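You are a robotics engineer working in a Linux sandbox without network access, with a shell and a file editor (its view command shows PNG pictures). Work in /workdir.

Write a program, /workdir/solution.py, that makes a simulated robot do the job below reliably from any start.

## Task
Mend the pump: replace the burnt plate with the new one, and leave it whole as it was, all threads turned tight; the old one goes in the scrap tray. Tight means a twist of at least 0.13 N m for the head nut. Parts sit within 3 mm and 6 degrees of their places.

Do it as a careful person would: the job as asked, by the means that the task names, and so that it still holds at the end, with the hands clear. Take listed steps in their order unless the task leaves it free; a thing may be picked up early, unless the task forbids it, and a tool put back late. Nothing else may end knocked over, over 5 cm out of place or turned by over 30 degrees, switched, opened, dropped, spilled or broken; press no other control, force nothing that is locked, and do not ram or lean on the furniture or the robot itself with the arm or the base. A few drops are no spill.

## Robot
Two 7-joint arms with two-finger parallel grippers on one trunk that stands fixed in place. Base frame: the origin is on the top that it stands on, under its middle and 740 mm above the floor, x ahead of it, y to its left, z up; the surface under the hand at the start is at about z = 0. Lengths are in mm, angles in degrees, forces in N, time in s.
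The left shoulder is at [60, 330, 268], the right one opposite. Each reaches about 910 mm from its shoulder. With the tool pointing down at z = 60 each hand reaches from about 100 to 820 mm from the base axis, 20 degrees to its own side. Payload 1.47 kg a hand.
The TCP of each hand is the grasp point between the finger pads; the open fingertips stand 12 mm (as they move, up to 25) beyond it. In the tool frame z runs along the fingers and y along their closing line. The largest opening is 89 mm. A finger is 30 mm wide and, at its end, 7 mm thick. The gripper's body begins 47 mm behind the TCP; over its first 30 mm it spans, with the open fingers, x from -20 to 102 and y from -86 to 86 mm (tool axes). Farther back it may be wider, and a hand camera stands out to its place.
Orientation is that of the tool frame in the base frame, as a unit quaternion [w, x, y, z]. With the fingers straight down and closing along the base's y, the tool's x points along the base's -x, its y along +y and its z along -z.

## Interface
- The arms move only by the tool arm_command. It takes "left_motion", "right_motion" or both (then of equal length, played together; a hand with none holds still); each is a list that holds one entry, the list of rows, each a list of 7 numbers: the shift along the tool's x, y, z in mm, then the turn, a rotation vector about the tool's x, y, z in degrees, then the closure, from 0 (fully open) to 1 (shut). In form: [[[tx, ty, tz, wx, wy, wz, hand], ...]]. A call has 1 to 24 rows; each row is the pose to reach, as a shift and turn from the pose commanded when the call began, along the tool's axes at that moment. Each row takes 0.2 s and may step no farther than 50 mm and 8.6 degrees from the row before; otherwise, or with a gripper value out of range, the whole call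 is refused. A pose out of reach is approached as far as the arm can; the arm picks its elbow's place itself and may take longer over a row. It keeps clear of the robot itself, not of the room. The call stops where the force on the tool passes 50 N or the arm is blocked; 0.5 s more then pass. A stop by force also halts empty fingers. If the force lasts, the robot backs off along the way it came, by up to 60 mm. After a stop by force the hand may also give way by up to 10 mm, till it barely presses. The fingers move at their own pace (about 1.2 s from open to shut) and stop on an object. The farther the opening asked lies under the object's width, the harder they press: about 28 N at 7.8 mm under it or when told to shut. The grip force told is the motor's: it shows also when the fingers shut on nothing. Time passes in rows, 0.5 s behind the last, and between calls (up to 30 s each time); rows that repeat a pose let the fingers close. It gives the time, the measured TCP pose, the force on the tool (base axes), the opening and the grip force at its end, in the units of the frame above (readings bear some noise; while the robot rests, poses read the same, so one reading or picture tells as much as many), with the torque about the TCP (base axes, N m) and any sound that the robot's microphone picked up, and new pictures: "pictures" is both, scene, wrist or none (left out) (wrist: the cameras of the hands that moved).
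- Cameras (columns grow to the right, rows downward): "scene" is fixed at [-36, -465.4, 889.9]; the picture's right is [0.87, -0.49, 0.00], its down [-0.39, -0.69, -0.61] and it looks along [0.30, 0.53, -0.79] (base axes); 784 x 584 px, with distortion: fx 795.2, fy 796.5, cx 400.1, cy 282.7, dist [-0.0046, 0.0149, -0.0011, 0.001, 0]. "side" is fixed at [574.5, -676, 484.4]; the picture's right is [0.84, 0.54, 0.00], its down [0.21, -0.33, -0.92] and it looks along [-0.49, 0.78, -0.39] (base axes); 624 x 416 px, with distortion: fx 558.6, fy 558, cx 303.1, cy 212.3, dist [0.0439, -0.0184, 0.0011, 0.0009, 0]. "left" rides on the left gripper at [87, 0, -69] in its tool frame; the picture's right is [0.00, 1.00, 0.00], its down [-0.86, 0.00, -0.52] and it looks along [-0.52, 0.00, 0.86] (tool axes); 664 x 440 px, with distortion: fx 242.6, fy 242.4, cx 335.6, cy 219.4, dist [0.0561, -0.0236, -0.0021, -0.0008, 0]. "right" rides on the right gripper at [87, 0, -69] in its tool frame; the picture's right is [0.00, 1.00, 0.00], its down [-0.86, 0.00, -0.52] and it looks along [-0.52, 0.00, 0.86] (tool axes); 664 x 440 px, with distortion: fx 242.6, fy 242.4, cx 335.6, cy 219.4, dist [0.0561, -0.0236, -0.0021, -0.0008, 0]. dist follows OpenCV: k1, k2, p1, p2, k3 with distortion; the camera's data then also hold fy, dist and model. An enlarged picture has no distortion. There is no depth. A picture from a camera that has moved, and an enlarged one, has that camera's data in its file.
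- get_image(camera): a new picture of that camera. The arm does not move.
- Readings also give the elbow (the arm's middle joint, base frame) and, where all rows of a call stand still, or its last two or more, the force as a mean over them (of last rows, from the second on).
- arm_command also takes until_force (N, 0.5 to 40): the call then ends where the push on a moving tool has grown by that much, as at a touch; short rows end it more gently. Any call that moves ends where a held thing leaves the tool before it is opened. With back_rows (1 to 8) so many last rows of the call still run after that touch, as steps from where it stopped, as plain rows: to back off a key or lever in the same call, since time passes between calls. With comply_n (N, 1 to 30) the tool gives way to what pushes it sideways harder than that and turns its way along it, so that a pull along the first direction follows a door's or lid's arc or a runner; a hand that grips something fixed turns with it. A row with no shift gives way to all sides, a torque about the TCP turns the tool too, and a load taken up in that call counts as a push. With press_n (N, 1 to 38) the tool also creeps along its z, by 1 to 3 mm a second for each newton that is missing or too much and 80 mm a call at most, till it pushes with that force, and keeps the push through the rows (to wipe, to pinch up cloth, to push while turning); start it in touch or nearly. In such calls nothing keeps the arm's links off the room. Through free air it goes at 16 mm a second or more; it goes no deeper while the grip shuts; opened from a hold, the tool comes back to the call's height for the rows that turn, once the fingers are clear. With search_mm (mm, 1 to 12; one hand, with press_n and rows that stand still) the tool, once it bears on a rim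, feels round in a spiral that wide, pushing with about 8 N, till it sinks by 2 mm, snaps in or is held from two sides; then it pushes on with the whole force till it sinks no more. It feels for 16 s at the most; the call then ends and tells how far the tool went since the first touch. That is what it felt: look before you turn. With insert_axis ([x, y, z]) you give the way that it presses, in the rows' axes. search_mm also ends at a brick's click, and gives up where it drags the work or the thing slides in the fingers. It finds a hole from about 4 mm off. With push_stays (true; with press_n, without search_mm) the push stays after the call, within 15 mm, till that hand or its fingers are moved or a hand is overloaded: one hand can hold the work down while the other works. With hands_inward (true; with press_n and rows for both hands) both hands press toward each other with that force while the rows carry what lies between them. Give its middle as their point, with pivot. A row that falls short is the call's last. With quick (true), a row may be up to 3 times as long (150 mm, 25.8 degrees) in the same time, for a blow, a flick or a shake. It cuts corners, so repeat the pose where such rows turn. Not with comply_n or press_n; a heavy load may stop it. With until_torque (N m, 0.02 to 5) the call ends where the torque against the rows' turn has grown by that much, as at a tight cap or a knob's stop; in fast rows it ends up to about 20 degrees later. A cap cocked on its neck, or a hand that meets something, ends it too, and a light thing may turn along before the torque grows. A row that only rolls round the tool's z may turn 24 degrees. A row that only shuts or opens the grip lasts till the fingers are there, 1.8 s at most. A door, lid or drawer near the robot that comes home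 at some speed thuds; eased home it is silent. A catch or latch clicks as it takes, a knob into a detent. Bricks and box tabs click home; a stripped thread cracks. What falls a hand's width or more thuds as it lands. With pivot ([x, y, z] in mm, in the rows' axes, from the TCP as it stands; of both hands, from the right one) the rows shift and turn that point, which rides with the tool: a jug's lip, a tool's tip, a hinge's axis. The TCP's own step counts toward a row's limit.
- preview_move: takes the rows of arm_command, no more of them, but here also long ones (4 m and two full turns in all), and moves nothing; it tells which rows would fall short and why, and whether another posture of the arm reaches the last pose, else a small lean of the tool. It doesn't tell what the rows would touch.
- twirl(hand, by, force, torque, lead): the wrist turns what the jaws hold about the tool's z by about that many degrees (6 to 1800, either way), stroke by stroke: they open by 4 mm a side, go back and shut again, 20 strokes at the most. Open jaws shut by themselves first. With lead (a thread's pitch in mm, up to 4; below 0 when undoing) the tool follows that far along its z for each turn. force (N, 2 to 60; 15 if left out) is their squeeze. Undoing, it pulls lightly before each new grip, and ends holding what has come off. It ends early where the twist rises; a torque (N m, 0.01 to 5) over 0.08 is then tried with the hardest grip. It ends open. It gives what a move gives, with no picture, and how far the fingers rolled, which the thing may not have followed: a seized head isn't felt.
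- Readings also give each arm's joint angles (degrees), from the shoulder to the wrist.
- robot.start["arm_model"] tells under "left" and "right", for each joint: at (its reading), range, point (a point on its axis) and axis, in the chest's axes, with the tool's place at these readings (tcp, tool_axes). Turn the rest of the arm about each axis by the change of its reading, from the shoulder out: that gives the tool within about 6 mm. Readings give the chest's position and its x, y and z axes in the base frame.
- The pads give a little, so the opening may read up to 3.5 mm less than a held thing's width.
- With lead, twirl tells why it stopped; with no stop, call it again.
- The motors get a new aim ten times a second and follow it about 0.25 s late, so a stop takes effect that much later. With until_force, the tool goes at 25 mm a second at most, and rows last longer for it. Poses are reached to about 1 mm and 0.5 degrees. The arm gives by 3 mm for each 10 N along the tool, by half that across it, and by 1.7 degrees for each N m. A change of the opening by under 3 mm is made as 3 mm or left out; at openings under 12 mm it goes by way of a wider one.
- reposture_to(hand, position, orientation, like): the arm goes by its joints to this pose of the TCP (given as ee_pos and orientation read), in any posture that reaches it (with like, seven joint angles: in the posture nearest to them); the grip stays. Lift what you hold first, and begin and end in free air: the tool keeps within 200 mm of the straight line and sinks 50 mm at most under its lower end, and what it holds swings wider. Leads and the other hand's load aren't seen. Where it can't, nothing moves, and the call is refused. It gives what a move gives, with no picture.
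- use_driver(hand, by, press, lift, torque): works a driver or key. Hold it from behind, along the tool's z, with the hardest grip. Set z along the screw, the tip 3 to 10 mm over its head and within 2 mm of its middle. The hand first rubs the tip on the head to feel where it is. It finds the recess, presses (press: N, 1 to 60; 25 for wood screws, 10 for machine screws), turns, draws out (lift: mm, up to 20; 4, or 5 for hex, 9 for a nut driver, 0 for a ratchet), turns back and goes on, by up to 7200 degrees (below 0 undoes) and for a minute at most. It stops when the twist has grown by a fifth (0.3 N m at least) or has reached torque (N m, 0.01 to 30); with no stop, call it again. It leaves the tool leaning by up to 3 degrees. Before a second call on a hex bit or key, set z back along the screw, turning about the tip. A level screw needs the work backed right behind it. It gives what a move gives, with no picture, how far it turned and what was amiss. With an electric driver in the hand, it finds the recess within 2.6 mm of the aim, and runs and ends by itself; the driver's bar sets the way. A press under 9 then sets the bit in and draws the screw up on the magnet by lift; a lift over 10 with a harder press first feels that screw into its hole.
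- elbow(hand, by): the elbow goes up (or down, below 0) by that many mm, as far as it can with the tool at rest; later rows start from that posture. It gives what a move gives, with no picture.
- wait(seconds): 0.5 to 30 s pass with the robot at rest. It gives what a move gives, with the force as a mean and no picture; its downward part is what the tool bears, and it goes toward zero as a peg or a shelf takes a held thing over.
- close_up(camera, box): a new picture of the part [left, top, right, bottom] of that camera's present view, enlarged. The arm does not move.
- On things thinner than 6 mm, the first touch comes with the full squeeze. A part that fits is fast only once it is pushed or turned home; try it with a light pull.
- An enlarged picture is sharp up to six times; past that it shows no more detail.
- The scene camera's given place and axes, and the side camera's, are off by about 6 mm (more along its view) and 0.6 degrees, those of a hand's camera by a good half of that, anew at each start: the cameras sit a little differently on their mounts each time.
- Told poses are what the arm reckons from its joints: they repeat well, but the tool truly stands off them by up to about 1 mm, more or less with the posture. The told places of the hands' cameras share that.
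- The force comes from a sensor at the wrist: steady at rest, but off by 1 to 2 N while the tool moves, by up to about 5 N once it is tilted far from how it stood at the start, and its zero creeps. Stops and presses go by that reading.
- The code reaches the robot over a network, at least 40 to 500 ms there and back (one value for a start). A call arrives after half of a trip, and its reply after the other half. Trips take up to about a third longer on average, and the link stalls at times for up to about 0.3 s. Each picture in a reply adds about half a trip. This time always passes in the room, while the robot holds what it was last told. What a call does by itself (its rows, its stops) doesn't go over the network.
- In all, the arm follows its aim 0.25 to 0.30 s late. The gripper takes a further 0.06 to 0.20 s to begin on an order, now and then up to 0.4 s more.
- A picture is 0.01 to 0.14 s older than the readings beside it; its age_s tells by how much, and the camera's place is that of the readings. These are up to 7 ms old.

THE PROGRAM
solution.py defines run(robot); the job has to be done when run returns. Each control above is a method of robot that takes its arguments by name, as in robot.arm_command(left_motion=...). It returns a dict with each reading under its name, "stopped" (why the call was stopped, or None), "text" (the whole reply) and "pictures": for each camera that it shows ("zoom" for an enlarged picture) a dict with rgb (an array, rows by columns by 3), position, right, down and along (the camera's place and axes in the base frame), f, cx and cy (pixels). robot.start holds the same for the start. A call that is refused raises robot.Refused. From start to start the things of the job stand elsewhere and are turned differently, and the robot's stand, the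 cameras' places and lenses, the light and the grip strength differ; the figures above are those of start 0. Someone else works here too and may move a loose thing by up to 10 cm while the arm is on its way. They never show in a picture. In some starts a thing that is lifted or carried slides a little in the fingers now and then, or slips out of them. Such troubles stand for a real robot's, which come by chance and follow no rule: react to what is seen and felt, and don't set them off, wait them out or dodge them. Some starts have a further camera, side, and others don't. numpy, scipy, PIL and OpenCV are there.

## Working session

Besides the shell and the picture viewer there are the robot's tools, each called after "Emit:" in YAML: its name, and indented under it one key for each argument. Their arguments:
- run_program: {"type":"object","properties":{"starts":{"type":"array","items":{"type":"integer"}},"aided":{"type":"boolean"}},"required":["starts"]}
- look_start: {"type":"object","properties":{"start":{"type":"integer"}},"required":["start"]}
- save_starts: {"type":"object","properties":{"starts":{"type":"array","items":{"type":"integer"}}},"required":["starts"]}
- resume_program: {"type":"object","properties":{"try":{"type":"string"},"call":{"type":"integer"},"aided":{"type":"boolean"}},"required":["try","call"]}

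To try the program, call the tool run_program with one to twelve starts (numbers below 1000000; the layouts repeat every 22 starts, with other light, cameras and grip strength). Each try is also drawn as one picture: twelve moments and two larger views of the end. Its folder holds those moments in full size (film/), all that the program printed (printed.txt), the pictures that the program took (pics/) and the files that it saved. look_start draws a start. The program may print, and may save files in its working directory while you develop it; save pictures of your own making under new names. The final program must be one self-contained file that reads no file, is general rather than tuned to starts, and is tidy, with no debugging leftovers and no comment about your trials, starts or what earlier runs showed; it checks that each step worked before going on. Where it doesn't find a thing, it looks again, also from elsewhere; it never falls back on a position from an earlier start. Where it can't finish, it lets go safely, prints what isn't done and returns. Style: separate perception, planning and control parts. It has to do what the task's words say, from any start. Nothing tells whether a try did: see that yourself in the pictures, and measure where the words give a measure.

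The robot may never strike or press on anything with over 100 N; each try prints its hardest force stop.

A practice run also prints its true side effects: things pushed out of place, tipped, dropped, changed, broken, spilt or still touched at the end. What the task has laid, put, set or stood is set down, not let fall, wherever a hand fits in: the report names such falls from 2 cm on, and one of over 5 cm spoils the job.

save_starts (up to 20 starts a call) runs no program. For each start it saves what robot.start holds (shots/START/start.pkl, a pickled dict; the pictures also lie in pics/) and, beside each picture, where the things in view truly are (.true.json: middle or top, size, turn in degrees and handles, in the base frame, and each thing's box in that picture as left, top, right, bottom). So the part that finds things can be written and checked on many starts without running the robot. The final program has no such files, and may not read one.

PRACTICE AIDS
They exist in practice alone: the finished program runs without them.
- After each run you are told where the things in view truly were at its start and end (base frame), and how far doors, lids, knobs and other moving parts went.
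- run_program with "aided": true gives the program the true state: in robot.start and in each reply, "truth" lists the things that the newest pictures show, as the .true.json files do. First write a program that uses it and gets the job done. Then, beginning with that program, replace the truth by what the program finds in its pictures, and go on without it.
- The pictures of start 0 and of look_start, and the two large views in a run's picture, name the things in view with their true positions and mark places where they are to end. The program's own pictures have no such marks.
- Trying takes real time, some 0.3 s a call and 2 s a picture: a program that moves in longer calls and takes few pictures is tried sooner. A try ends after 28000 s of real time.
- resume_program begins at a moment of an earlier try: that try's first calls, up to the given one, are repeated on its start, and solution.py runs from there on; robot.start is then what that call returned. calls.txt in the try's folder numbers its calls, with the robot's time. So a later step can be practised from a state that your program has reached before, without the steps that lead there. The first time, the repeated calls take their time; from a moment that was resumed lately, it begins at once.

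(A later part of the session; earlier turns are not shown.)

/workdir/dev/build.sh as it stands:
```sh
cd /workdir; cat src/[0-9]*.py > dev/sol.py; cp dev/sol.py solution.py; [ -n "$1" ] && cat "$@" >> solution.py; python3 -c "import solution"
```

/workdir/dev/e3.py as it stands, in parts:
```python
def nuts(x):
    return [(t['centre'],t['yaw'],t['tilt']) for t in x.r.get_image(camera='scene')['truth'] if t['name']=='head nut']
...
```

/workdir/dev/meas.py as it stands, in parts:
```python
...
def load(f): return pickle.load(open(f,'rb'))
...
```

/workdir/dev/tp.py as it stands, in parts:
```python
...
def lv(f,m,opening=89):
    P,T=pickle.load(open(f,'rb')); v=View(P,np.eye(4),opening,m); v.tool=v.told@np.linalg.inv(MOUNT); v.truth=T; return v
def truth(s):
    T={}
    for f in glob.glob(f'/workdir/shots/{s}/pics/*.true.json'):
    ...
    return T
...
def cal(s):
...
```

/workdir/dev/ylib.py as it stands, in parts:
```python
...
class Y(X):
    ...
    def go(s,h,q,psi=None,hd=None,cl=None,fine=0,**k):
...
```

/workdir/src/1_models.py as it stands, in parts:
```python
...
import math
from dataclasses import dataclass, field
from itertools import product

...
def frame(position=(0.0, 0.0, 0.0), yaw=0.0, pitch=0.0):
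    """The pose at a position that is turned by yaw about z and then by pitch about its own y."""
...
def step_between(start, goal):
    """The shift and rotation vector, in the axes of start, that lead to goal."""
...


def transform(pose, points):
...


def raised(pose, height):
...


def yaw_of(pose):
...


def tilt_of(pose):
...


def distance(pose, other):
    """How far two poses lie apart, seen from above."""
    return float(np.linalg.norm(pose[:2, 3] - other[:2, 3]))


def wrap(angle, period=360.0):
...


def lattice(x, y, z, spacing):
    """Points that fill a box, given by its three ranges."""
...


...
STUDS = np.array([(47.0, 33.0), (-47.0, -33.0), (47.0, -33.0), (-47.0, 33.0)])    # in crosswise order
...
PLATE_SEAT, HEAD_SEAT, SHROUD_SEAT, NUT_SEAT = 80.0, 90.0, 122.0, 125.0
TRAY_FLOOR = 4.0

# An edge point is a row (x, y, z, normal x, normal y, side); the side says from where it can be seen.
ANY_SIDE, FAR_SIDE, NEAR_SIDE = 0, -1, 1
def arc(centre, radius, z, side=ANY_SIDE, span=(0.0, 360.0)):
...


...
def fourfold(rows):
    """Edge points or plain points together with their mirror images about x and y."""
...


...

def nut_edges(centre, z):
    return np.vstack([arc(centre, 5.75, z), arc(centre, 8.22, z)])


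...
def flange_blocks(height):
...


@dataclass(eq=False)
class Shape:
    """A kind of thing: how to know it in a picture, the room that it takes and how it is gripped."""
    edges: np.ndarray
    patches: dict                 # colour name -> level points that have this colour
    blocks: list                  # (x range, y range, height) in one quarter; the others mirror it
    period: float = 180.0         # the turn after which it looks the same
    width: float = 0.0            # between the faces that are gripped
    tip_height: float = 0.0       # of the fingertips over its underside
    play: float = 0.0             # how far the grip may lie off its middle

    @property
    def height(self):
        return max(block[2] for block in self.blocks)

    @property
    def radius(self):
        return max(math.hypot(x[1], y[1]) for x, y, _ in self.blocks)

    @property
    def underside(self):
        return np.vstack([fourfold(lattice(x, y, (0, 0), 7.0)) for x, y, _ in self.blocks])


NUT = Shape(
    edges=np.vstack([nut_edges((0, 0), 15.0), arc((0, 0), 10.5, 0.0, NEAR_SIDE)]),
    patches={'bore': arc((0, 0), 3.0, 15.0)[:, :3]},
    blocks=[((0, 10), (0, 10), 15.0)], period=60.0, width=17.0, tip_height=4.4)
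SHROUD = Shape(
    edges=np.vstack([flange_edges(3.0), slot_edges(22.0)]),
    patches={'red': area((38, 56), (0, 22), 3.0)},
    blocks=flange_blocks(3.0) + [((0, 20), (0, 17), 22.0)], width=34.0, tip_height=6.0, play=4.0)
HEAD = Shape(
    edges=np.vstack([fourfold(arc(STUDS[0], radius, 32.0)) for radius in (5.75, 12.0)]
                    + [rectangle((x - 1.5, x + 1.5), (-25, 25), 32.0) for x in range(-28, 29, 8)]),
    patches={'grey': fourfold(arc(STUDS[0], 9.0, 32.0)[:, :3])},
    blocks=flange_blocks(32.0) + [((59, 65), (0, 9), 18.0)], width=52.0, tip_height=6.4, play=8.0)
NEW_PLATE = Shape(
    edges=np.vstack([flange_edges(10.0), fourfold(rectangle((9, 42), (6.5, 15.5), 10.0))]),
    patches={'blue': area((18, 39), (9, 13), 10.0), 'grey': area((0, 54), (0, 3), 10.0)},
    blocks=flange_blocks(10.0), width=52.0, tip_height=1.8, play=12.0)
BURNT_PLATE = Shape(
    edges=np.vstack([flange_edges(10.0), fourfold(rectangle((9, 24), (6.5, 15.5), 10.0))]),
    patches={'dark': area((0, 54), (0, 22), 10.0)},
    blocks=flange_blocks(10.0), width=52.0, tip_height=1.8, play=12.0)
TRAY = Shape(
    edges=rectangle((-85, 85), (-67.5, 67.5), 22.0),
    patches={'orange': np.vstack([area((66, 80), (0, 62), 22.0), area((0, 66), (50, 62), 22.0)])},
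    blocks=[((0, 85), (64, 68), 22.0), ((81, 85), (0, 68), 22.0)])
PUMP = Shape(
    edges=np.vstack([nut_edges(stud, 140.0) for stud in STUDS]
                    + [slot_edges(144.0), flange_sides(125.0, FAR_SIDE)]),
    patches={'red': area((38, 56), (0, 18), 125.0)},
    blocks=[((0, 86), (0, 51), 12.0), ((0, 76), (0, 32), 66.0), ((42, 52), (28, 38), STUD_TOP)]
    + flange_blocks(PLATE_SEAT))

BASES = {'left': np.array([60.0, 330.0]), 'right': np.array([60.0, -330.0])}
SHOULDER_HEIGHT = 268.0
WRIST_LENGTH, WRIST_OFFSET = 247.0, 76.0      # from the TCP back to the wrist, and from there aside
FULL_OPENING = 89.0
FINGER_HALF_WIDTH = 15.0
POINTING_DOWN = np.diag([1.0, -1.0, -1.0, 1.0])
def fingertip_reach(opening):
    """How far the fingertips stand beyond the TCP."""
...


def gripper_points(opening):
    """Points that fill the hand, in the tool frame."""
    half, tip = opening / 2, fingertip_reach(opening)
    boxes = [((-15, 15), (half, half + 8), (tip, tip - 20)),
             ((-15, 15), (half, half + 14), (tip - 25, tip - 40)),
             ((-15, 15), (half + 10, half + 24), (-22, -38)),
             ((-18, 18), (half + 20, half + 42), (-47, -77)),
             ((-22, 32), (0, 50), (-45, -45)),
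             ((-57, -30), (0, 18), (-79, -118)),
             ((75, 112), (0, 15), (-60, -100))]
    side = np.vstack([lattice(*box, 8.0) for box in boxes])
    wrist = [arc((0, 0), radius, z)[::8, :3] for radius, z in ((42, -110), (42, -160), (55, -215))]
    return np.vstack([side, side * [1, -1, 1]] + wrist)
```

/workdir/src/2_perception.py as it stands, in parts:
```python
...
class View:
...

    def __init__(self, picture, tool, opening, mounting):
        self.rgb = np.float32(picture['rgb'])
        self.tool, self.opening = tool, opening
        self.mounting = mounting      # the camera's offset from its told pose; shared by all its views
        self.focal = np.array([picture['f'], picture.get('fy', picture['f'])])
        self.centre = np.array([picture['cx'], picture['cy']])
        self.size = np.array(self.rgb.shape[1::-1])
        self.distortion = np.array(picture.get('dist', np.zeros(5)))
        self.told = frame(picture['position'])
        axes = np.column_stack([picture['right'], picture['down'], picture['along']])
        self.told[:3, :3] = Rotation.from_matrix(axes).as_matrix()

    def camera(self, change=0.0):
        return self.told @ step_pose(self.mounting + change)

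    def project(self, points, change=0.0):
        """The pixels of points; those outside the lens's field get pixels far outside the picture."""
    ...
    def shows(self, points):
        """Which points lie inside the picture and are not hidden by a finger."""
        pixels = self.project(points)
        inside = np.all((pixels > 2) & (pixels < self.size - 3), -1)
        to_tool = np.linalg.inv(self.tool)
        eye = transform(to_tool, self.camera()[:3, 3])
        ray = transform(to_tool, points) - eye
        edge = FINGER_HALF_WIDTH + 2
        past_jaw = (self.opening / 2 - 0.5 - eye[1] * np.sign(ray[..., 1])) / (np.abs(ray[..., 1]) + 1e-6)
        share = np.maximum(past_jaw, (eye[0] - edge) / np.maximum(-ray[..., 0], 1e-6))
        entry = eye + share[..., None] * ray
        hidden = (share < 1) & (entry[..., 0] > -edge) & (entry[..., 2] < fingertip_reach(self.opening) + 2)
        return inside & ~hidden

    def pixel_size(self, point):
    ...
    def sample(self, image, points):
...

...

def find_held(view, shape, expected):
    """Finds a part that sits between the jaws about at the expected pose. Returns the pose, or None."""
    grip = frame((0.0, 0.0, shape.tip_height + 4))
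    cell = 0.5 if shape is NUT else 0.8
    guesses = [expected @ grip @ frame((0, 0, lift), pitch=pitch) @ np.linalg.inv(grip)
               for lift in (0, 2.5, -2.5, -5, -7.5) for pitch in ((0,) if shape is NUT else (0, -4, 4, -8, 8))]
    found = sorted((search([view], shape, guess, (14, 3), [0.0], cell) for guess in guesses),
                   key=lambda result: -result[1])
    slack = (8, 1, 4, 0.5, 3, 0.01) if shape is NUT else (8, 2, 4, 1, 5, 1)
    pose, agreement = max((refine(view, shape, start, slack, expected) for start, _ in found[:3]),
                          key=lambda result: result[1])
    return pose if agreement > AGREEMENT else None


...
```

View /workdir/view/a.png

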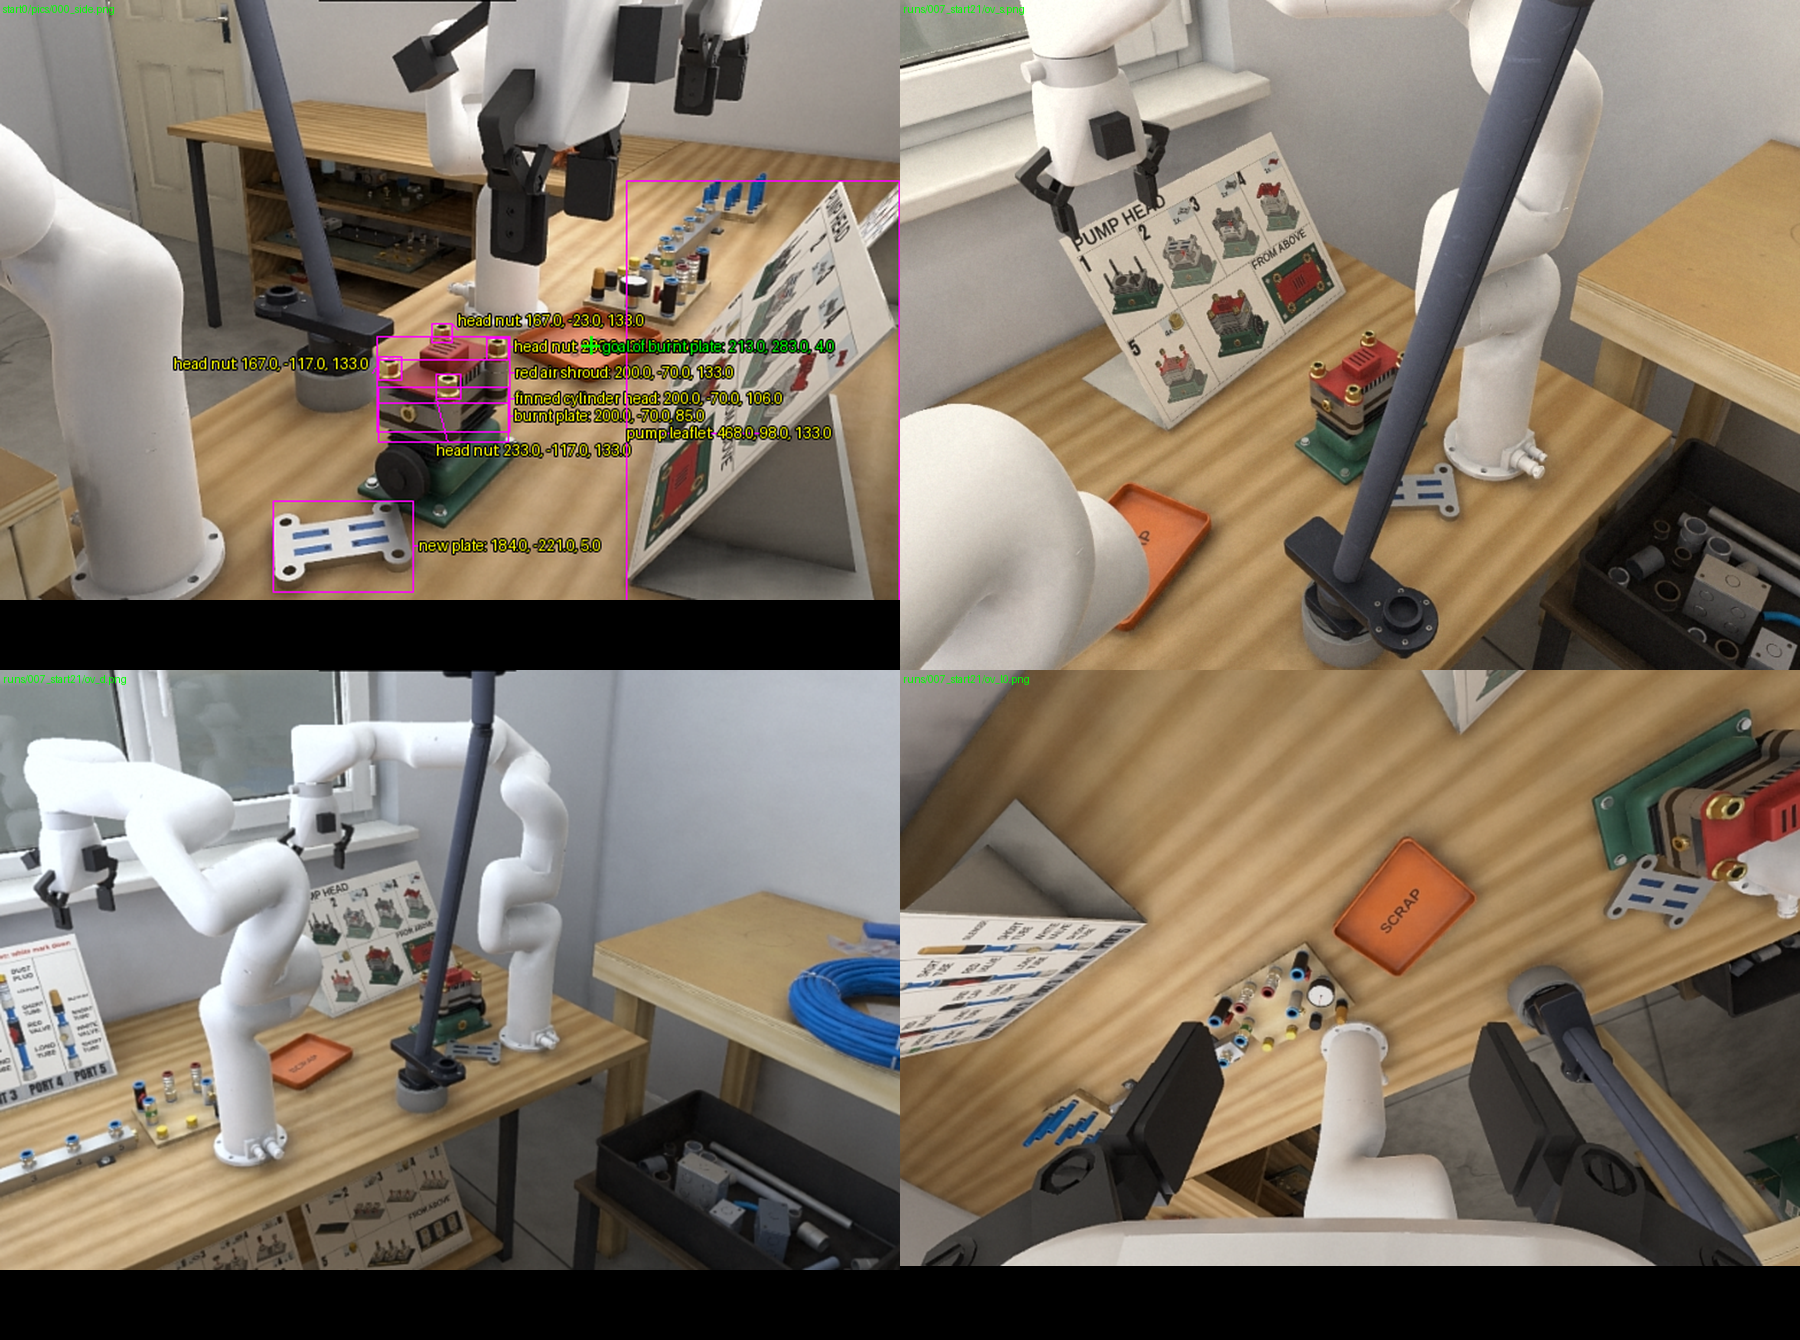

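```bash
cd /workdir && python3 - <<'E'
import re
p='src/1_models.py'; s=open(p).read()
s=s.replace("from dataclasses import dataclass, field","from dataclasses import dataclass")
s=s.replace('''def nut_edges(centre, z):
    return np.vstack([arc(centre, 5.75, z), arc(centre, 8.22, z)])
''','''def nut_edges(centre, z, bore):
    return np.vstack([arc(centre, bore, z), arc(centre, 8.22, z)])
''')
s=s.replace("edges=np.vstack([nut_edges((0, 0), 15.0), arc((0, 0), 10.5, 0.0, NEAR_SIDE)]),","edges=nut_edges((0, 0), 15.0, 5.75),")
s=s.replace("nut_edges(stud, 140.0) for","nut_edges(stud, 140.0, 5.3) for")
s=s.replace('''    @property
    def underside(self):
        return np.vstack([fourfold(lattice(x, y, (0, 0), 7.0)) for x, y, _ in self.blocks])
''','''    @property
    def opening(self):
        """To which the jaws are set to come round it or to leave it."""
        return self.width + min(20.0, 0.65 * self.width)

    @cached_property
    def underside(self):
        return np.vstack([fourfold(lattice(x, y, (0, 0), 7.0)) for x, y, _ in self.blocks])

    @cached_property
    def outline(self):
        """Points on its underside and on its top."""
        return np.vstack([fourfold(lattice(x, y, (0, z), 200.0)) for x, y, z in self.blocks] + [self.underside])
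''')
s=s.replace("from itertools import product","from functools import cached_property, lru_cache\nfrom itertools import product")
s=s.replace('''BASES = {''','''

@dataclass(eq=False)
class Thing:
    name: str
    shape: Shape
    pose: np.ndarray              # where it was last known to rest
    seat: np.ndarray = None       # where it belongs on the pump
    fitted: bool = False          # whether it sits there now


BASES = {''').replace("    + flange_blocks(PLATE_SEAT))\n\n\n\n","    + flange_blocks(PLATE_SEAT))\n\n\n")
s=s.replace('''def gripper_points(opening):''','''@lru_cache
def gripper_points(opening):''')
s=s.replace('''SHOULDER_HEIGHT = 268.0''','''OUTWARD = {'left': 1.0, 'right': -1.0}        # along y
SHOULDER_HEIGHT = 268.0''')
s=s.replace('''FULL_OPENING = 89.0''','''MAST = [((0.0, 0.0), 62.0, 140.0), ((-25.0, 0.0), 30.0, 600.0)]      # upright cylinders: centre, radius, top
FULL_OPENING = 89.0''')
s=s.replace('''def distance(pose, other):''','''def upright(pose):
    return frame(pose[:3, 3], yaw_of(pose))


def distance(pose, other):''')
open(p,'w').write(s)

p='src/2_perception.py'; s=open(p).read()
s=s.replace('''    def __init__(self, picture, tool, opening, mounting):''','''    def __init__(self, picture, tool, opening, mounting, load=None):''')
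s=s.replace('''        self.told[:3, :3] = Rotation.from_matrix(axes).as_matrix()
''','''        self.told[:3, :3] = Rotation.from_matrix(axes).as_matrix()
        self.covered = None if load is None else self.silhouette(load)
''')
s=s.replace('''        """Which points lie inside the picture and are not hidden by a finger."""''','''        """Which points lie inside the picture and are hidden neither by a finger nor by the load."""''')
s=s.replace('''        return inside & ~hidden
''','''        if self.covered is not None:
            hidden |= self.sample(self.covered, np.atleast_2d(points.T).T.reshape(-1, points.shape[-2], 3)).reshape(hidden.shape) > 0
        return inside & ~hidden

    def silhouette(self, points):
        """A mask of the pixels within the outline of points."""
        hull = cv2.convexHull(np.int32(np.rint(self.project(points))))
        return cv2.fillConvexPoly(np.zeros(self.rgb.shape[:2], np.uint8), hull, 1)

    def box_round(self, points):
        """The part of the picture that holds the points, as left, top, right, bottom."""
        pixels = self.project(points)
        first = np.clip(pixels.min(0), 0, self.size - 40)
        return [int(value) for value in (*first, *np.clip(pixels.max(0), first + 40, self.size))]
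''')
s=s.replace("hidden |= self.sample(self.covered, np.atleast_2d(points.T).T.reshape(-1, points.shape[-2], 3)).reshape(hidden.shape) > 0","column, row = np.clip(pixels, 0, self.size - 1).astype(int).T\n            hidden |= self.covered[row, column].T > 0")
s=s.replace('''def find_held(''','''def settle(view, shape, pose, height):
    """Slides a pose along the line of sight till it stands upright at a known height."""
    top = transform(pose, [0.0, 0.0, shape.edges[:, 2].mean()])
    sight = top - view.camera()[:3, 3]
    position = top + sight * (height + shape.edges[:, 2].mean() - top[2]) / sight[2]
    return frame((*position[:2], height), yaw_of(pose))


def find_held(''')
s+='''

def calibrate_depth(view, sighting, height):
    """Corrects a camera's mounting along its view, by a thing that rests at a known height."""
    view.mounting[2] += (height - sighting[2, 3]) / view.camera()[2, 2]


MAP_CELL = 5.0
MAP_X, MAP_Y = np.arange(-150.0, 651.0, MAP_CELL), np.arange(-900.0, 901.0, MAP_CELL)
MAP_POINTS = np.dstack([*np.meshgrid(MAP_X, MAP_Y, indexing='ij'), np.zeros((len(MAP_X), len(MAP_Y)))])
LOWEST_CLUTTER, TALLEST_CLUTTER = 60.0, 280.0


def map_cells(points):
    """The indices into a map for points."""
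    cells = np.rint((points[..., :2] - [MAP_X[0], MAP_Y[0]]) / MAP_CELL).astype(int)
    return np.clip(cells[..., 0], 0, len(MAP_X) - 1), np.clip(cells[..., 1], 0, len(MAP_Y) - 1)


def map_disc(centre, radius):
    return np.linalg.norm(MAP_POINTS[..., :2] - centre, axis=2) <= radius


def round_kernel(radius):
    return cv2.getStructuringElement(cv2.MORPH_ELLIPSE, (2 * round(radius) + 1,) * 2)


def bare_top_masks(views):
    """For each view of one camera, the pixels that have the colour of the top between the arms."""
    tints = []
    for view in views:
        red, green, blue = cv2.split(np.log(cv2.GaussianBlur(view.rgb, (0, 0), 1.0) + 5))
        tints.append(np.dstack([red - green - 0.3 * (green - blue), green - blue, green]))
    points = lattice((120, 400), (-330, 330), (0, 0), 15.0)[None]
    usual = np.median(np.vstack([view.sample(tint, points)[view.shows(points)]
                                 for view, tint in zip(views, tints)]), 0)
    return [np.uint8(np.all((tint - usual > [-0.09, -0.17, -0.9]) & (tint - usual < [0.09, 0.3, 0.75]), 2))
            for tint in tints]


def clutter_heights(views_by_camera, things):
    """A map of how high all that is not one of the things may stand. Lines of sight to the top carve it."""
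    heights = np.full(MAP_POINTS.shape[:2], TALLEST_CLUTTER, np.float32)
    for views in views_by_camera:
        for view, mask in zip(views, bare_top_masks(views)):
            for thing in things:
                mask |= cv2.dilate(view.silhouette(transform(thing.pose, thing.shape.outline)), round_kernel(7))
            mask = cv2.morphologyEx(mask, cv2.MORPH_OPEN, round_kernel(7))
            for level in np.arange(0.0, TALLEST_CLUTTER, 20.0):
                points = MAP_POINTS + [0.0, 0.0, level]
                heights[view.shows(points) & (view.sample(mask, points) > 0) & (heights > level)] = level
    for centre in [MAST[0][0], *BASES.values()]:
        heights[map_disc(centre, 100.0)] = 0.0
    heights = cv2.morphologyEx(heights, cv2.MORPH_OPEN, round_kernel(1))
    heights = cv2.morphologyEx(heights, cv2.MORPH_CLOSE, round_kernel(4))
    return np.where(heights > 0, np.maximum(heights, LOWEST_CLUTTER), heights)
'''
open(p,'w').write(s)
E
cat > src/3_planning.py <<'E'


# ======================================================================================================
# Planning
# ======================================================================================================

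GAP_LEVEL = 10.0      # the spacing of the heights at which gaps are tabulated
RELAY_COST = 9.0      # of setting a part down on the way and gripping it anew
MOST_TWIST = 150.0


def tool_pose(position, heading, pitch=0.0):
    """The pose of a tool that points down, with its camera toward the heading."""
    return frame(position, heading, pitch) @ POINTING_DOWN


def azimuth(side, position):
    return math.degrees(math.atan2(position[1] - BASES[side][1], position[0] - BASES[side][0]))


def twist_of(side, tool):
    """How far a tool is turned from facing away from its arm's base."""
    return wrap(yaw_of(tool) - azimuth(side, tool[:3, 3]))


def pitch_of(tool):
    return -math.degrees(math.asin(tool[2, 0]))


def twisted(side, position, twist):
    return tool_pose(position, azimuth(side, position) + twist)


def rest_pose(side):
    """Where an idle hand waits: high up and out to its own side."""
    return twisted(side, (BASES[side][0], BASES[side][1] + OUTWARD[side] * 380.0, 420.0), 0.0)


def reach_cost(side, tool):
    """Grows as an arm has to stretch or to fold for a pose."""
    wrist = tool[:3, 3] - WRIST_LENGTH * tool[:3, 2]
    span = math.hypot(math.dist(wrist[:2], BASES[side]) - WRIST_OFFSET, wrist[2] - SHOULDER_HEIGHT)
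    if not 115.0 < span < 625.0:
        return math.inf
    return max(0.0, span - 560.0) / 15 + max(0.0, 150.0 - span) / 10


def grip_on(shape, yaw=0.0, pitch=0.0, offset=0.0):
    """The tool's pose in a part's frame. A pitched finger meets the part with its lower corner."""
    tip = (offset - 0.3 * pitch, 0.0, shape.tip_height + FINGER_HALF_WIDTH * abs(math.sin(math.radians(pitch))))
    return frame(yaw=yaw) @ tool_pose(tip, 0.0, pitch) @ frame((0.0, 0.0, -fingertip_reach(shape.width)))


def grips(shape):
    """The ways to grip a part, each with its cost."""
    pitches = (0, 6, -6, 12, -12, 20, -20, 30, -30)
    offsets = {0.0, 0.5 * shape.play, -0.5 * shape.play, shape.play, -shape.play}
    return [(grip_on(shape, yaw, pitch, offset), abs(pitch) / 6 + abs(offset) / 5)
            for yaw, pitch, offset in product(np.arange(0.0, 360.0, shape.period), pitches, sorted(offsets))]


class Space:
    """The room that one hand has between the clutter, the things and the robot itself.

    The hand may come close to the hosts, since its grips are made for working on them.
    """

    def __init__(self, side, clutter, things, hosts=()):
        self.side = side
        obstacles, everything = clutter.copy(), clutter.copy()
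        for thing in things:
            local = np.abs(transform(np.linalg.inv(upright(thing.pose)), MAP_POINTS))
            for x, y, height in thing.shape.blocks:
                inside = ((abs(local[..., 0] - np.mean(x)) <= np.ptp(x) / 2 + 2)
                          & (abs(local[..., 1] - np.mean(y)) <= np.ptp(y) / 2 + 2))
                for heights in [everything] if thing in hosts else [everything, obstacles]:
                    heights[inside] = np.maximum(heights[inside], thing.pose[2, 3] + height)
        idle_shoulder = next(base for name, base in BASES.items() if name != side) + [70.0, 0.0]
        for centre, radius, top in MAST + [(base, 58.0, 600.0) for base in BASES.values()] \
                + [(idle_shoulder, 48.0, 390.0)]:
            obstacles[map_disc(centre, radius)] = top
        self.cover = cv2.dilate(everything, round_kernel(3))
        self.gaps = np.stack([cv2.distanceTransform(np.uint8(obstacles <= level), cv2.DIST_L2, 5) * MAP_CELL
                              for level in np.arange(0.0, 400.0, GAP_LEVEL)])

    def gap(self, points):
        """How far the points, along their last axis but one, stay aside of whatever is as high as they."""
        levels = np.clip((points[..., 2] - 4) // GAP_LEVEL, 0, len(self.gaps) - 1).astype(int)
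        return self.gaps[(levels, *map_cells(points))].min(-1)

    def lift_needed(self, points):
        """How far the points have to rise to pass over all that is under them."""
        return max(0.0, float(np.max(self.cover[map_cells(points)] + 20.0 - points[:, 2])))

    def strain(self, tool, body):
        """The cost of a pose for the arm's reach and for the closeness of the body's points to anything."""
        gap = self.gap(transform(tool, body))
        return reach_cost(self.side, tool) + (max(0.0, 30.0 - gap) / 10) ** 2 if gap > MAP_CELL else math.inf

    def hover(self, shape, pose, grip):
        """The pose over a grip from which the part is seen whole and to which it is lifted clear."""
        points = np.vstack([transform(pose, shape.underside), transform(pose @ grip, gripper_points(shape.opening))])
        return raised(pose @ grip, max(55.0, 1.45 * shape.radius, self.lift_needed(points)))

    def cost(self, shape, pose, grip):
        """Of taking up or setting down a part at a pose with a grip."""
        tool = pose @ grip
        twist = abs(twist_of(self.side, tool))
        if twist > MOST_TWIST or math.isinf(reach_cost(self.side, tool)):
            return math.inf
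        cost = (twist / 100) ** 2 + self.strain(tool, gripper_points(shape.opening))
        return cost if math.isinf(cost) else cost + reach_cost(self.side, self.hover(shape, pose, grip)) / 2

    def route(self, start, twist, goal, body):
        """Poses that lead the body over all things to goal, bowed forward round the robot where needed."""
        turn = twist_of(self.side, goal) - twist
        best_cost, best_poses = math.inf, None
        for bow in (0.0, 40.0, 80.0, 130.0, 180.0):
            count = math.ceil(max((distance(start, goal) + bow) / 20, abs(turn) / 7, 1))
            poses = []
            for share in np.linspace(0.0, 1.0, count + 1):
                position = start[:3, 3] + share * (goal[:3, 3] - start[:3, 3])
                position[0] += bow * math.sin(math.pi * share)
                poses.append(tool_pose(position, azimuth(self.side, position) + twist + share * turn,
                                       pitch_of(start) + share * (pitch_of(goal) - pitch_of(start))))
            needed = np.array([pose[2, 3] + self.lift_needed(transform(pose, body)) for pose in poses])
            needed[1:-1] = np.max([needed[:-2], needed[1:-1], needed[2:]], 0)
            heights = np.minimum(np.maximum.accumulate(needed), np.maximum.accumulate(needed[::-1])[::-1])
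            poses = [raised(pose, height - pose[2, 3]) for pose, height in zip(poses, heights)]
            cost = bow / 40 + sum(min(self.strain(pose, body), 40.0) for pose in poses) / 4
            if cost < best_cost:
                best_cost, best_poses = cost, poses
        return best_poses + [goal]


@dataclass
class Site:
    """Where a part is or may go."""
    poses: list                   # each with its cost
    hosts: list = ()
    sides: tuple = ('left', 'right')
    most_pitch: float = 35.0


class Planner:
    """Keeps what is known of the work place, and chooses hands, grips and places."""

    def __init__(self):
        self.clutter = np.full(MAP_POINTS.shape[:2], TALLEST_CLUTTER, np.float32)
        self.things = []
        self.pump = None
        self.main_side = None
        self.ruled_out = []       # the sides and tool poses at which a try has failed

    def space(self, side, without=None, hosts=()):
        return Space(side, self.clutter, [thing for thing in self.things if thing is not without], hosts)

    def choose_main_side(self):
        """Gives the work on the pump to the arm that is the more at ease over all four nuts."""
        def worst(side):
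            space = Space(side, np.zeros_like(self.clutter), [])
            return max(min(space.cost(NUT, self.pump.pose @ frame((*stud, NUT_SEAT)), grip_on(NUT, yaw))
                           for yaw in range(0, 360, 30)) for stud in STUDS)
        self.main_side = min(BASES, key=worst)

    def pump_site(self, part, poses):
        return Site([(pose, 0.0) for pose in poses], [thing for thing in self.things if thing.fitted],
                    (self.main_side,), 3.0 if part.shape is NUT else 13.0)

    def site_of(self, part):
        return self.pump_site(part, [part.pose]) if part.fitted else Site([(part.pose, 0.0)])

    def seat_site(self, part):
        """A nut goes on in any turn and a plate either way round; the rest goes back as it was."""
        yaws = range(0, 360, 30) if part.shape is NUT else (0, 180) if part.shape is NEW_PLATE else (0,)
        return self.pump_site(part, [part.seat @ frame(yaw=yaw) for yaw in yaws])

    def tray_site(self, part, tray):
        poses = []
        for x, y, yaw, flip in product((0, 12, -12), (0, 10, -10), (0, 12, -12, 90), (0, 180)):
            pose = frame((x, y, TRAY_FLOOR), yaw + flip)
            margin = np.min(TRAY_INSIDE - np.abs(transform(pose, part.shape.underside)[:, :2]))
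            if margin > 5.0:
                poses.append((tray.pose @ pose, max(0.0, 18.0 - margin) / 5))
        return Site(poses, [tray])

    def rater(self, side, part, site):
        """A function that gives the lowest cost at a site for a grip, and the part's pose for it."""
        space = self.space(side, part, site.hosts)

        def rate(grip):
            options = [(math.inf, None)]
            for pose, extra in site.poses if side in site.sides else []:
                if 180.0 - tilt_of(pose @ grip) <= site.most_pitch:
                    options.append((extra + space.cost(part.shape, pose, grip) + self.grudge(side, pose @ grip), pose))
            return min(options, key=lambda option: option[0])
        return rate

    def grudge(self, side, tool):
        """The added cost of a pose that is like those which failed."""
        steps = [step_between(tool, failed) for failed_side, failed in self.ruled_out if failed_side == side]
        return 6.0 * sum(np.linalg.norm(step[:3]) < 20 and np.linalg.norm(step[3:]) < 8 for step in steps)

    def grasp(self, part, goal):
        """The side and grip with which to take a part up for a goal, or None. No goal means set it aside."""
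        best_cost, best = math.inf, None
        source = self.site_of(part)
        for side in source.sides:
            at_source = self.rater(side, part, source)
            at_goal = goal and self.rater(side, part, goal)
            for grip, cost in sorted(grips(part.shape), key=lambda option: option[1]):
                cost += at_source(grip)[0] + (side != self.main_side)
                if goal and cost < best_cost:
                    cost += min(at_goal(grip)[0], RELAY_COST)
                if cost < best_cost:
                    best_cost, best = cost, (side, grip)
        return best

    def placing(self, side, part, grip, goal):
        """The pose at the goal to which a held part can be brought without a new grip, or None."""
        cost, pose = self.rater(side, part, goal)(grip)
        fresh = min((cost for *_, cost in self.onward_grips(part, goal)), default=math.inf)
        return pose if cost < RELAY_COST + fresh else None

    def onward_grips(self, part, goal):
        """The sides and plain grips that can bring a part to a goal, each with its cost."""
        options = []
        for side in goal.sides:
            rate = self.rater(side, part, goal)
            for grip, cost in grips(part.shape):
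                if cost <= 2.0:
                    options.append((side, grip, cost + rate(grip)[0]))
        return sorted((option for option in options if math.isfinite(option[2])), key=lambda option: option[2])[:12]

    def parking(self, side, part, grip, goal):
        """A free spot near the pump for a held part, from which it can be taken on to a goal; or None."""
        spaces = {name: self.space(name, part) for name in BASES}
        onward = self.onward_grips(part, goal) if goal else [(side, grip, 0.0)]
        spots = lattice((-300, 300), (-420, 420), (0, 0), 15.0) + self.pump.pose[:3, 3]
        options = []
        for yaw in range(0, 360, 30):
            gaps = spaces[side].gap(spots[:, None] + transform(frame(yaw=yaw), part.shape.underside))
            costs = np.linalg.norm(spots - self.pump.pose[:3, 3], axis=1) / 70 + (np.maximum(50 - gaps, 0) / 12) ** 2
            options += [(cost, spot, yaw) for cost, spot in zip(costs[gaps > 15], spots[gaps > 15])]
        best_cost, best = math.inf, None
        for cost, spot, yaw in sorted(options, key=lambda option: option[0]):
            if cost >= best_cost:
                break
            pose = frame(spot, yaw)
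            cost += spaces[side].cost(part.shape, pose, grip) + self.grudge(side, pose @ grip)
            if cost < best_cost:
                cost += min((extra + spaces[name].cost(part.shape, pose, next_grip)
                             for name, next_grip, extra in onward), default=0.0)
            if cost < best_cost:
                best_cost, best = cost, pose
        return best

    def sweeps(self, nut):
        """The ranges of twist through which the hand may turn a nut on its stud, the widest first."""
        space = self.space(self.main_side, nut, self.pump_site(nut, []).hosts)
        position = (nut.seat @ grip_on(NUT))[:3, 3]
        strain = {twist: space.strain(twisted(self.main_side, position, twist), gripper_points(NUT.opening))
                  for twist in range(-120, 121, 10)}
        options = []
        for span in (240, 180, 120, 60):
            for low in range(-120, 121 - span, 10):
                worst = max(strain[twist] for twist in range(low, low + span + 1, 10))
                options.append((worst + abs(low + span / 2) / 50 - span / 30, low, low + span))
        return [(low, high) for cost, low, high in sorted(options) if math.isfinite(cost)]
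E
python3 - <<'E'
p='/workdir/src/1_models.py'; s=open(p).read()
s=s.replace("TRAY_FLOOR = 4.0\n","TRAY_FLOOR = 4.0\nTRAY_INSIDE = np.array([82.0, 64.5])      # half its length and half its width\n")
open(p,'w').write(s)
E
sh dev/build.sh; cat > dev/t9.py <<'E'
from tp import *
def world(s):
    D=f'/workdir/runs/007_start{s}/'; m,p=cal(s); T=truth(s)
    R=[lv(D+n+'.pkl',m) for n in('ov_r0','ov_r1','ov_r2','cal0','cal1','cal2')]; L=[lv(D+'ov_l0.pkl',np.zeros(6))]
    P=Planner(); P.pump=Thing('pump',PUMP,p,fitted=True)
    def fit(n,sh,pos): q=p@frame(pos); return Thing(n,sh,q,q,True)
    parts=dict(shroud=fit('shroud',SHROUD,(0,0,122)),head=fit('head',HEAD,(0,0,90)),burnt=fit('burnt',BURNT_PLATE,(0,0,80)))
    for i,st in enumerate(STUDS): parts[f'nut{i}']=fit('nut',NUT,(*st,125))
    c=T['new plate']; parts['new']=Thing('new',NEW_PLATE,frame((*c['centre'][:2],0),c['yaw']),p@frame((0,0,80)))
    c=T['scrap']; parts['tray']=Thing('tray',TRAY,frame((*c['top'][:2],0),c['yaw']))
    P.things=[P.pump]+list(parts.values()); P.clutter=clutter_heights([R,L],P.things); P.choose_main_side()
    return P,parts
def show(P,marks=()):
    sp=P.space(P.main_side); H=P.clutter.copy()
    im=cv2.resize(cv2.applyColorMap(np.uint8(H*255/300),cv2.COLORMAP_JET)[::-1,::-1],None,fx=2,fy=2,interpolation=0)
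    px=lambda q:(int((900-q[1])/2.5),int((650-q[0])/2.5))
    for t in P.things:
        for q in transform(t.pose,t.shape.underside): cv2.circle(im,px(q),1,(255,255,255),-1)
    for t,pose in marks:
        for q in transform(pose,t.shape.underside): cv2.circle(im,px(q),1,(0,255,255),-1)
    for b in BASES.values(): cv2.circle(im,px(b),23,(200,200,200),1)
    return im
def gd(side,tool): return f'{side[0]} at {tool[:3,3].round()} tw {twist_of(side,tool):.0f} pitch {pitch_of(tool):.0f}'
def sim(P,part,goalf,marks):
    for k in range(3):
        t0=time.time(); goal=goalf(); g=P.grasp(part,goal)
        if g is None: print('  NO GRASP',part.name); return
        side,grip=g; txt=f'  {part.name}: pick {gd(side,part.pose@grip)} c={P.rater(side,part,P.site_of(part))(grip)[0]:.1f}'; part.fitted=False
        pose=goal and P.placing(side,part,grip,goal); done=pose is not None or goal is None
        if pose is None: pose=P.parking(side,part,grip,goal); marks.append((part,pose))
        print(txt,'->',gd(side,pose@grip),'done' if done else 'RELAY',f'{time.time()-t0:.1f}s'); part.pose=pose
        if done: return
if __name__=='__main__':
  ims=[]
  for s in (0,1,2,3,6,7,10,14,18,21):
    P,parts=world(s); print(s,P.main_side,[P.sweeps(parts[f'nut{i}'])[:2] for i in range(4)]); marks=[]; new0=parts['new'].pose
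    for n in('nut0','nut1','nut2','nut3','shroud','head'): sim(P,parts[n],lambda:None,marks)
    ims.append(show(P,marks))
    sim(P,parts['burnt'],lambda:P.tray_site(parts['burnt'],parts['tray']),marks)
    for n in('new','head','shroud','nut0'): sim(P,parts[n],lambda:P.seat_site(parts[n]),marks); parts[n].fitted=True
  cv2.imwrite('/workdir/view/a.png',np.vstack([np.hstack(ims[i:i+2]) for i in range(0,10,2)]))
E
cd dev; python3 t9.py | cut -c1-150 > ../view/o.txt; grep -v "nut:" ../view/o.txt; grep "nut:" ../view/o.txt | head -10
```

```text
0 right [[(-120, 120), (-90, 90)], [(-120, 120), (-90, 90)], [(-120, 120), (-90, 90)], [(-120, 120), (-90, 90)]]
  shroud: pick r at [200. -70. 153.] tw 28 pitch -0 c=0.1 -> r at [ 365. -265.   31.] tw 18 pitch -0 done 0.6s
  head: pick r at [200. -70. 119.] tw 28 pitch -0 c=0.1 -> r at [ 20. 170.  29.] tw 55 pitch -0 done 0.5s
  burnt: pick r at [200. -63. 107.] tw 28 pitch 12 c=0.1 -> r at [217. 270.  31.] tw -89 pitch 12 done 0.2s
  new: pick l at [ 184. -221.   24.] tw 122 pitch -0 c=4.1 -> l at [  50. -160.   24.] tw -29 pitch -0 RELAY 0.6s
  new: pick r at [  51. -159.   27.] tw -33 pitch 12 c=1.1 -> r at [200. -69. 107.] tw 28 pitch 12 done 0.2s
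  head: pick r at [ 20. 170.  29.] tw 55 pitch -0 c=0.3 -> r at [200. -70. 119.] tw 28 pitch -0 done 0.2s
  shroud: pick r at [ 365. -265.   31.] tw 18 pitch -0 c=0.0 -> r at [200. -70. 153.] tw 28 pitch -0 done 0.2s
1 right [[(-120, 120), (-90, 90)], [(-120, 120), (-90, 90)], [(-120, 120), (-90, 90)], [(-120, 120), (-90, 90)]]
  shroud: pick r at [ 200. -470.  153.] tw -45 pitch -0 c=0.2 -> r at [ 350. -680.   31.] tw 20 pitch -0 done 0.5s
  head: pick r at [ 200. -470.  119.] tw -45 pitch -0 c=0.2 -> r at [ 365. -170.   29.] tw 32 pitch -0 done 0.5s
  burnt: pick r at [ 200. -471.  106.] tw -45 pitch 6 c=0.2 -> r at [ 170. -161.   30.] tw 43 pitch 6 done 0.3s
  new: pick r at [ 104. -653.   24.] tw 46 pitch -0 c=0.2 -> r at [ 200. -470.  104.] tw -45 pitch -0 done 0.2s
  head: pick r at [ 365. -170.   29.] tw 32 pitch -0 c=0.1 -> r at [ 200. -470.  119.] tw -45 pitch -0 done 0.2s
  shroud: pick r at [ 350. -680.   31.] tw 20 pitch -0 c=0.0 -> r at [ 200. -470.  153.] tw -45 pitch -0 done 0.2s
2 right [[(-120, 120), (-90, 90)], [(-120, 120), (-90, 90)], [(-120, 120), (-90, 90)], [(-120, 120), (-90, 90)]]
  shroud: pick r at [ 250. -420.  153.] tw -65 pitch -0 c=0.4 -> r at [ 505. -540.   31.] tw 25 pitch -0 done 0.5s
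  head: pick r at [ 250. -420.  119.] tw -65 pitch -0 c=0.4 -> r at [325. -15.  29.] tw 10 pitch -0 done 0.5s
  burnt: pick r at [ 250. -420.  104.] tw -65 pitch -0 c=0.4 -> r at [ 191. -170.   28.] tw 72 pitch -0 done 0.3s
  new: pick r at [ 138. -534.   26.] tw -16 pitch 6 c=0.7 -> r at [ 250. -421.  106.] tw -65 pitch 6 done 0.2s
  head: pick r at [325. -15.  29.] tw 10 pitch -0 c=0.0 -> r at [ 250. -420.  119.] tw -65 pitch -0 done 0.2s
  shroud: pick r at [ 505. -540.   31.] tw 25 pitch -0 c=0.1 -> r at [ 250. -420.  153.] tw -65 pitch -0 done 0.2s
3 right [[(-120, 120), (-90, 90)], [(-120, 120), (-90, 90)], [(-120, 120), (-90, 90)], [(-120, 120), (-90, 90)]]
  shroud: pick r at [ 250. -220.  153.] tw 60 pitch -0 c=0.4 -> r at [295.  50.  31.] tw 32 pitch -0 done 0.6s
  head: pick r at [ 250. -220.  119.] tw 60 pitch -0 c=0.4 -> r at [ 475. -430.   29.] tw -16 pitch -0 done 0.5s
  burnt: pick r at [ 250. -220.  104.] tw 60 pitch -0 c=0.4 -> r at [137.  57.  28.] tw -74 pitch -0 done 0.3s
  new: pick r at [ 264. -390.   24.] tw 45 pitch -0 c=2.5 -> r at [ 250. -220.  104.] tw 60 pitch -0 done 0.2s
  head: pick r at [ 475. -430.   29.] tw -16 pitch -0 c=0.1 -> r at [ 250. -220.  119.] tw 60 pitch -0 done 0.2s
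  shroud: pick r at [295.  50.  31.] tw 32 pitch -0 c=0.1 -> r at [ 250. -220.  153.] tw 60 pitch -0 done 0.2s
6 right [[(-120, 120), (-90, 90)], [(-120, 120), (-90, 90)], [(-120, 120), (-90, 90)], [(-120, 120), (-90, 90)]]
  shroud: pick r at [200. -69. 153.] tw 28 pitch -0 c=0.1 -> r at [ 290. -264.   31.] tw -16 pitch -0 done 0.5s
  head: pick r at [200. -69. 119.] tw 28 pitch -0 c=0.1 -> r at [320. 141.  29.] tw 29 pitch -0 done 0.5s
  burnt: pick r at [200. -69. 104.] tw 28 pitch -0 c=0.1 -> r at [ 91. 141.  28.] tw -7 pitch -0 done 0.2s
  new: pick l at [ 101. -196.   24.] tw -147 pitch -0 c=7.5 -> l at [  50. -159.   24.] tw -29 pitch -0 RELAY 0.9s
  new: pick r at [  51. -158.   27.] tw -33 pitch 12 c=1.0 -> r at [200. -68. 107.] tw 28 pitch 12 done 0.2s
  head: pick r at [320. 141.  29.] tw 29 pitch -0 c=0.1 -> r at [200. -69. 119.] tw 28 pitch -0 done 0.2s
  shroud: pick r at [ 290. -264.   31.] tw -16 pitch -0 c=0.0 -> r at [200. -69. 153.] tw 28 pitch -0 done 0.2s
7 right [[(-120, 120), (-90, 90)], [(-120, 120), (-90, 90)], [(-120, 120), (-90, 90)], [(-120, 120), (-90, 90)]]
  shroud: pick r at [ 200. -470.  153.] tw -45 pitch -0 c=0.2 -> r at [  80. -695.   31.] tw -3 pitch -0 done 0.5s
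  head: pick r at [ 200. -470.  119.] tw -45 pitch -0 c=0.2 -> r at [ 335. -215.   29.] tw 67 pitch -0 done 0.4s
  burnt: pick r at [ 200. -471.  107.] tw -45 pitch 12 c=0.2 -> r at [ 182. -202.   31.] tw 45 pitch 12 done 0.2s
  new: pick r at [ 321. -645.   24.] tw -26 pitch -0 c=0.1 -> r at [ 200. -470.  104.] tw -45 pitch -0 done 0.2s
  head: pick r at [ 335. -215.   29.] tw 67 pitch -0 c=0.5 -> r at [ 200. -470.  119.] tw -45 pitch -0 done 0.2s
  shroud: pick r at [  80. -695.   31.] tw -3 pitch -0 c=0.0 -> r at [ 200. -470.  153.] tw -45 pitch -0 done 0.2s
10 right [[(-120, 120), (-90, 90)], [(-120, 120), (-90, 90)], [(-120, 120), (-90, 90)], [(-120, 120), (-90, 90)]]
  shroud: pick r at [ 250. -220.  153.] tw 59 pitch -0 c=0.4 -> r at [ 355. -430.   31.] tw 19 pitch -0 done 0.5s
  head: pick r at [ 250. -220.  119.] tw 59 pitch -0 c=0.4 -> r at [370.  35.  29.] tw 10 pitch -0 done 0.5s
  burnt: pick r at [ 250. -220.  104.] tw 59 pitch -0 c=0.4 -> r at [228. 115.  28.] tw -2 pitch -0 done 0.3s
  NO GRASP new
  head: pick r at [370.  35.  29.] tw 10 pitch -0 c=0.0 -> r at [ 250. -220.  119.] tw 59 pitch -0 done 0.2s
  shroud: pick r at [ 355. -430.   31.] tw 19 pitch -0 c=0.0 -> r at [ 250. -220.  153.] tw 59 pitch -0 done 0.2s
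14 right [[(-120, 120), (-90, 90)], [(-120, 120), (-90, 90)], [(-120, 120), (-90, 90)], [(-120, 120), (-90, 90)]]
  shroud: pick r at [ 200. -170.  153.] tw 41 pitch -0 c=0.2 -> r at [ 500. -380.   31.] tw -23 pitch -0 done 0.5s
  head: pick r at [ 200. -170.  119.] tw 41 pitch -0 c=0.2 -> r at [  5. 175.  29.] tw 24 pitch -0 done 0.5s
  burnt: pick r at [ 200. -170.  104.] tw 41 pitch -0 c=0.2 -> r at [201. 109.  28.] tw 16 pitch -0 done 0.3s
  new: pick r at [ 270. -348.   26.] tw -2 pitch 6 c=0.0 -> r at [ 200. -170.  106.] tw 41 pitch 6 done 0.2s
  head: pick r at [  5. 175.  29.] tw 24 pitch -0 c=0.1 -> r at [ 200. -170.  119.] tw 41 pitch -0 done 0.2s
  shroud: pick r at [ 500. -380.   31.] tw -23 pitch -0 c=0.1 -> r at [ 200. -170.  153.] tw 41 pitch -0 done 0.2s
18 right [[(-120, 120), (-90, 90)], [(-120, 120), (-90, 90)], [(-120, 120), (-90, 90)], [(-120, 120), (-90, 90)]]
  shroud: pick r at [200. -70. 153.] tw 28 pitch -0 c=0.1 -> r at [ 290. -250.   31.] tw -19 pitch -0 done 0.5s
  head: pick r at [200. -70. 119.] tw 28 pitch -0 c=0.1 -> r at [ 35. 170.  29.] tw 57 pitch -0 done 0.5s
  burnt: pick r at [200. -70. 104.] tw 28 pitch -0 c=0.1 -> r at [258. 245.  28.] tw -7 pitch -0 done 0.2s
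  NO GRASP new
  head: pick r at [ 35. 170.  29.] tw 57 pitch -0 c=0.3 -> r at [200. -70. 119.] tw 28 pitch -0 done 0.2s
  shroud: pick r at [ 290. -250.   31.] tw -19 pitch -0 c=0.0 -> r at [200. -70. 153.] tw 28 pitch -0 done 0.2s
21 right [[(-120, 120), (-90, 90)], [(-120, 120), (-90, 90)], [(-120, 120), (-90, 90)], [(-120, 120), (-90, 90)]]
  shroud: pick r at [ 200. -220.  153.] tw 52 pitch -0 c=0.3 -> r at [ 275. -430.   31.] tw -5 pitch -0 done 0.5s
  head: pick r at [ 200. -220.  119.] tw 52 pitch -0 c=1.1 -> r at [425.  80.  29.] tw 42 pitch -0 done 0.5s
  burnt: pick r at [ 200. -220.  106.] tw 52 pitch 6 c=0.7 -> r at [251. 126.  30.] tw 43 pitch 6 done 0.3s
  new: pick l at [  79. -189.   24.] tw 136 pitch -0 c=2.8 -> l at [290. -40.  24.] tw 88 pitch -0 RELAY 0.6s
  new: pick r at [291. -40.  26.] tw -22 pitch 6 c=0.0 -> r at [ 200. -220.  106.] tw 52 pitch 6 done 0.2s
  head: pick r at [425.  80.  29.] tw 42 pitch -0 c=0.2 -> r at [ 200. -220.  119.] tw 52 pitch -0 done 0.2s
  shroud: pick r at [ 275. -430.   31.] tw -5 pitch -0 c=0.0 -> r at [ 200. -220.  153.] tw 52 pitch -0 done 0.2s
  nut: pick r at [167. -23. 155.] tw 19 pitch -0 c=0.0 -> r at [185.  80.  30.] tw -13 pitch -0 done 0.2s
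  nut: pick r at [ 233. -117.  155.] tw -21 pitch -0 c=0.0 -> r at [ 320. -175.   30.] tw -1 pitch -0 done 0.2s
  nut: pick r at [233. -23. 155.] tw 29 pitch -0 c=0.1 -> r at [260.  80.  30.] tw -4 pitch -0 done 0.2s
  nut: pick r at [ 167. -117.  155.] tw 27 pitch -0 c=0.1 -> r at [335. -85.  30.] tw 48 pitch -0 done 0.2s
  nut: pick r at [185.  80.  30.] tw -13 pitch -0 c=0.0 -> r at [167. -23. 155.] tw -11 pitch -0 done 0.2s
  nut: pick r at [ 167. -423.  155.] tw -50 pitch -0 c=0.3 -> r at [ 320. -455.   30.] tw -34 pitch -0 done 0.2s
  nut: pick r at [ 233. -517.  155.] tw 17 pitch -0 c=0.0 -> r at [ 320. -545.   30.] tw -20 pitch -0 done 0.2s
  nut: pick r at [ 233. -423.  155.] tw -2 pitch -0 c=0.0 -> r at [ 245. -620.   30.] tw -3 pitch -0 done 0.2s
  nut: pick r at [ 167. -517.  155.] tw 30 pitch -0 c=0.1 -> r at [ 305. -350.   30.] tw 5 pitch -0 done 0.2s
  nut: pick r at [ 320. -455.   30.] tw -34 pitch -0 c=0.1 -> r at [ 167. -423.  155.] tw 40 pitch -0 done 0.2s
```

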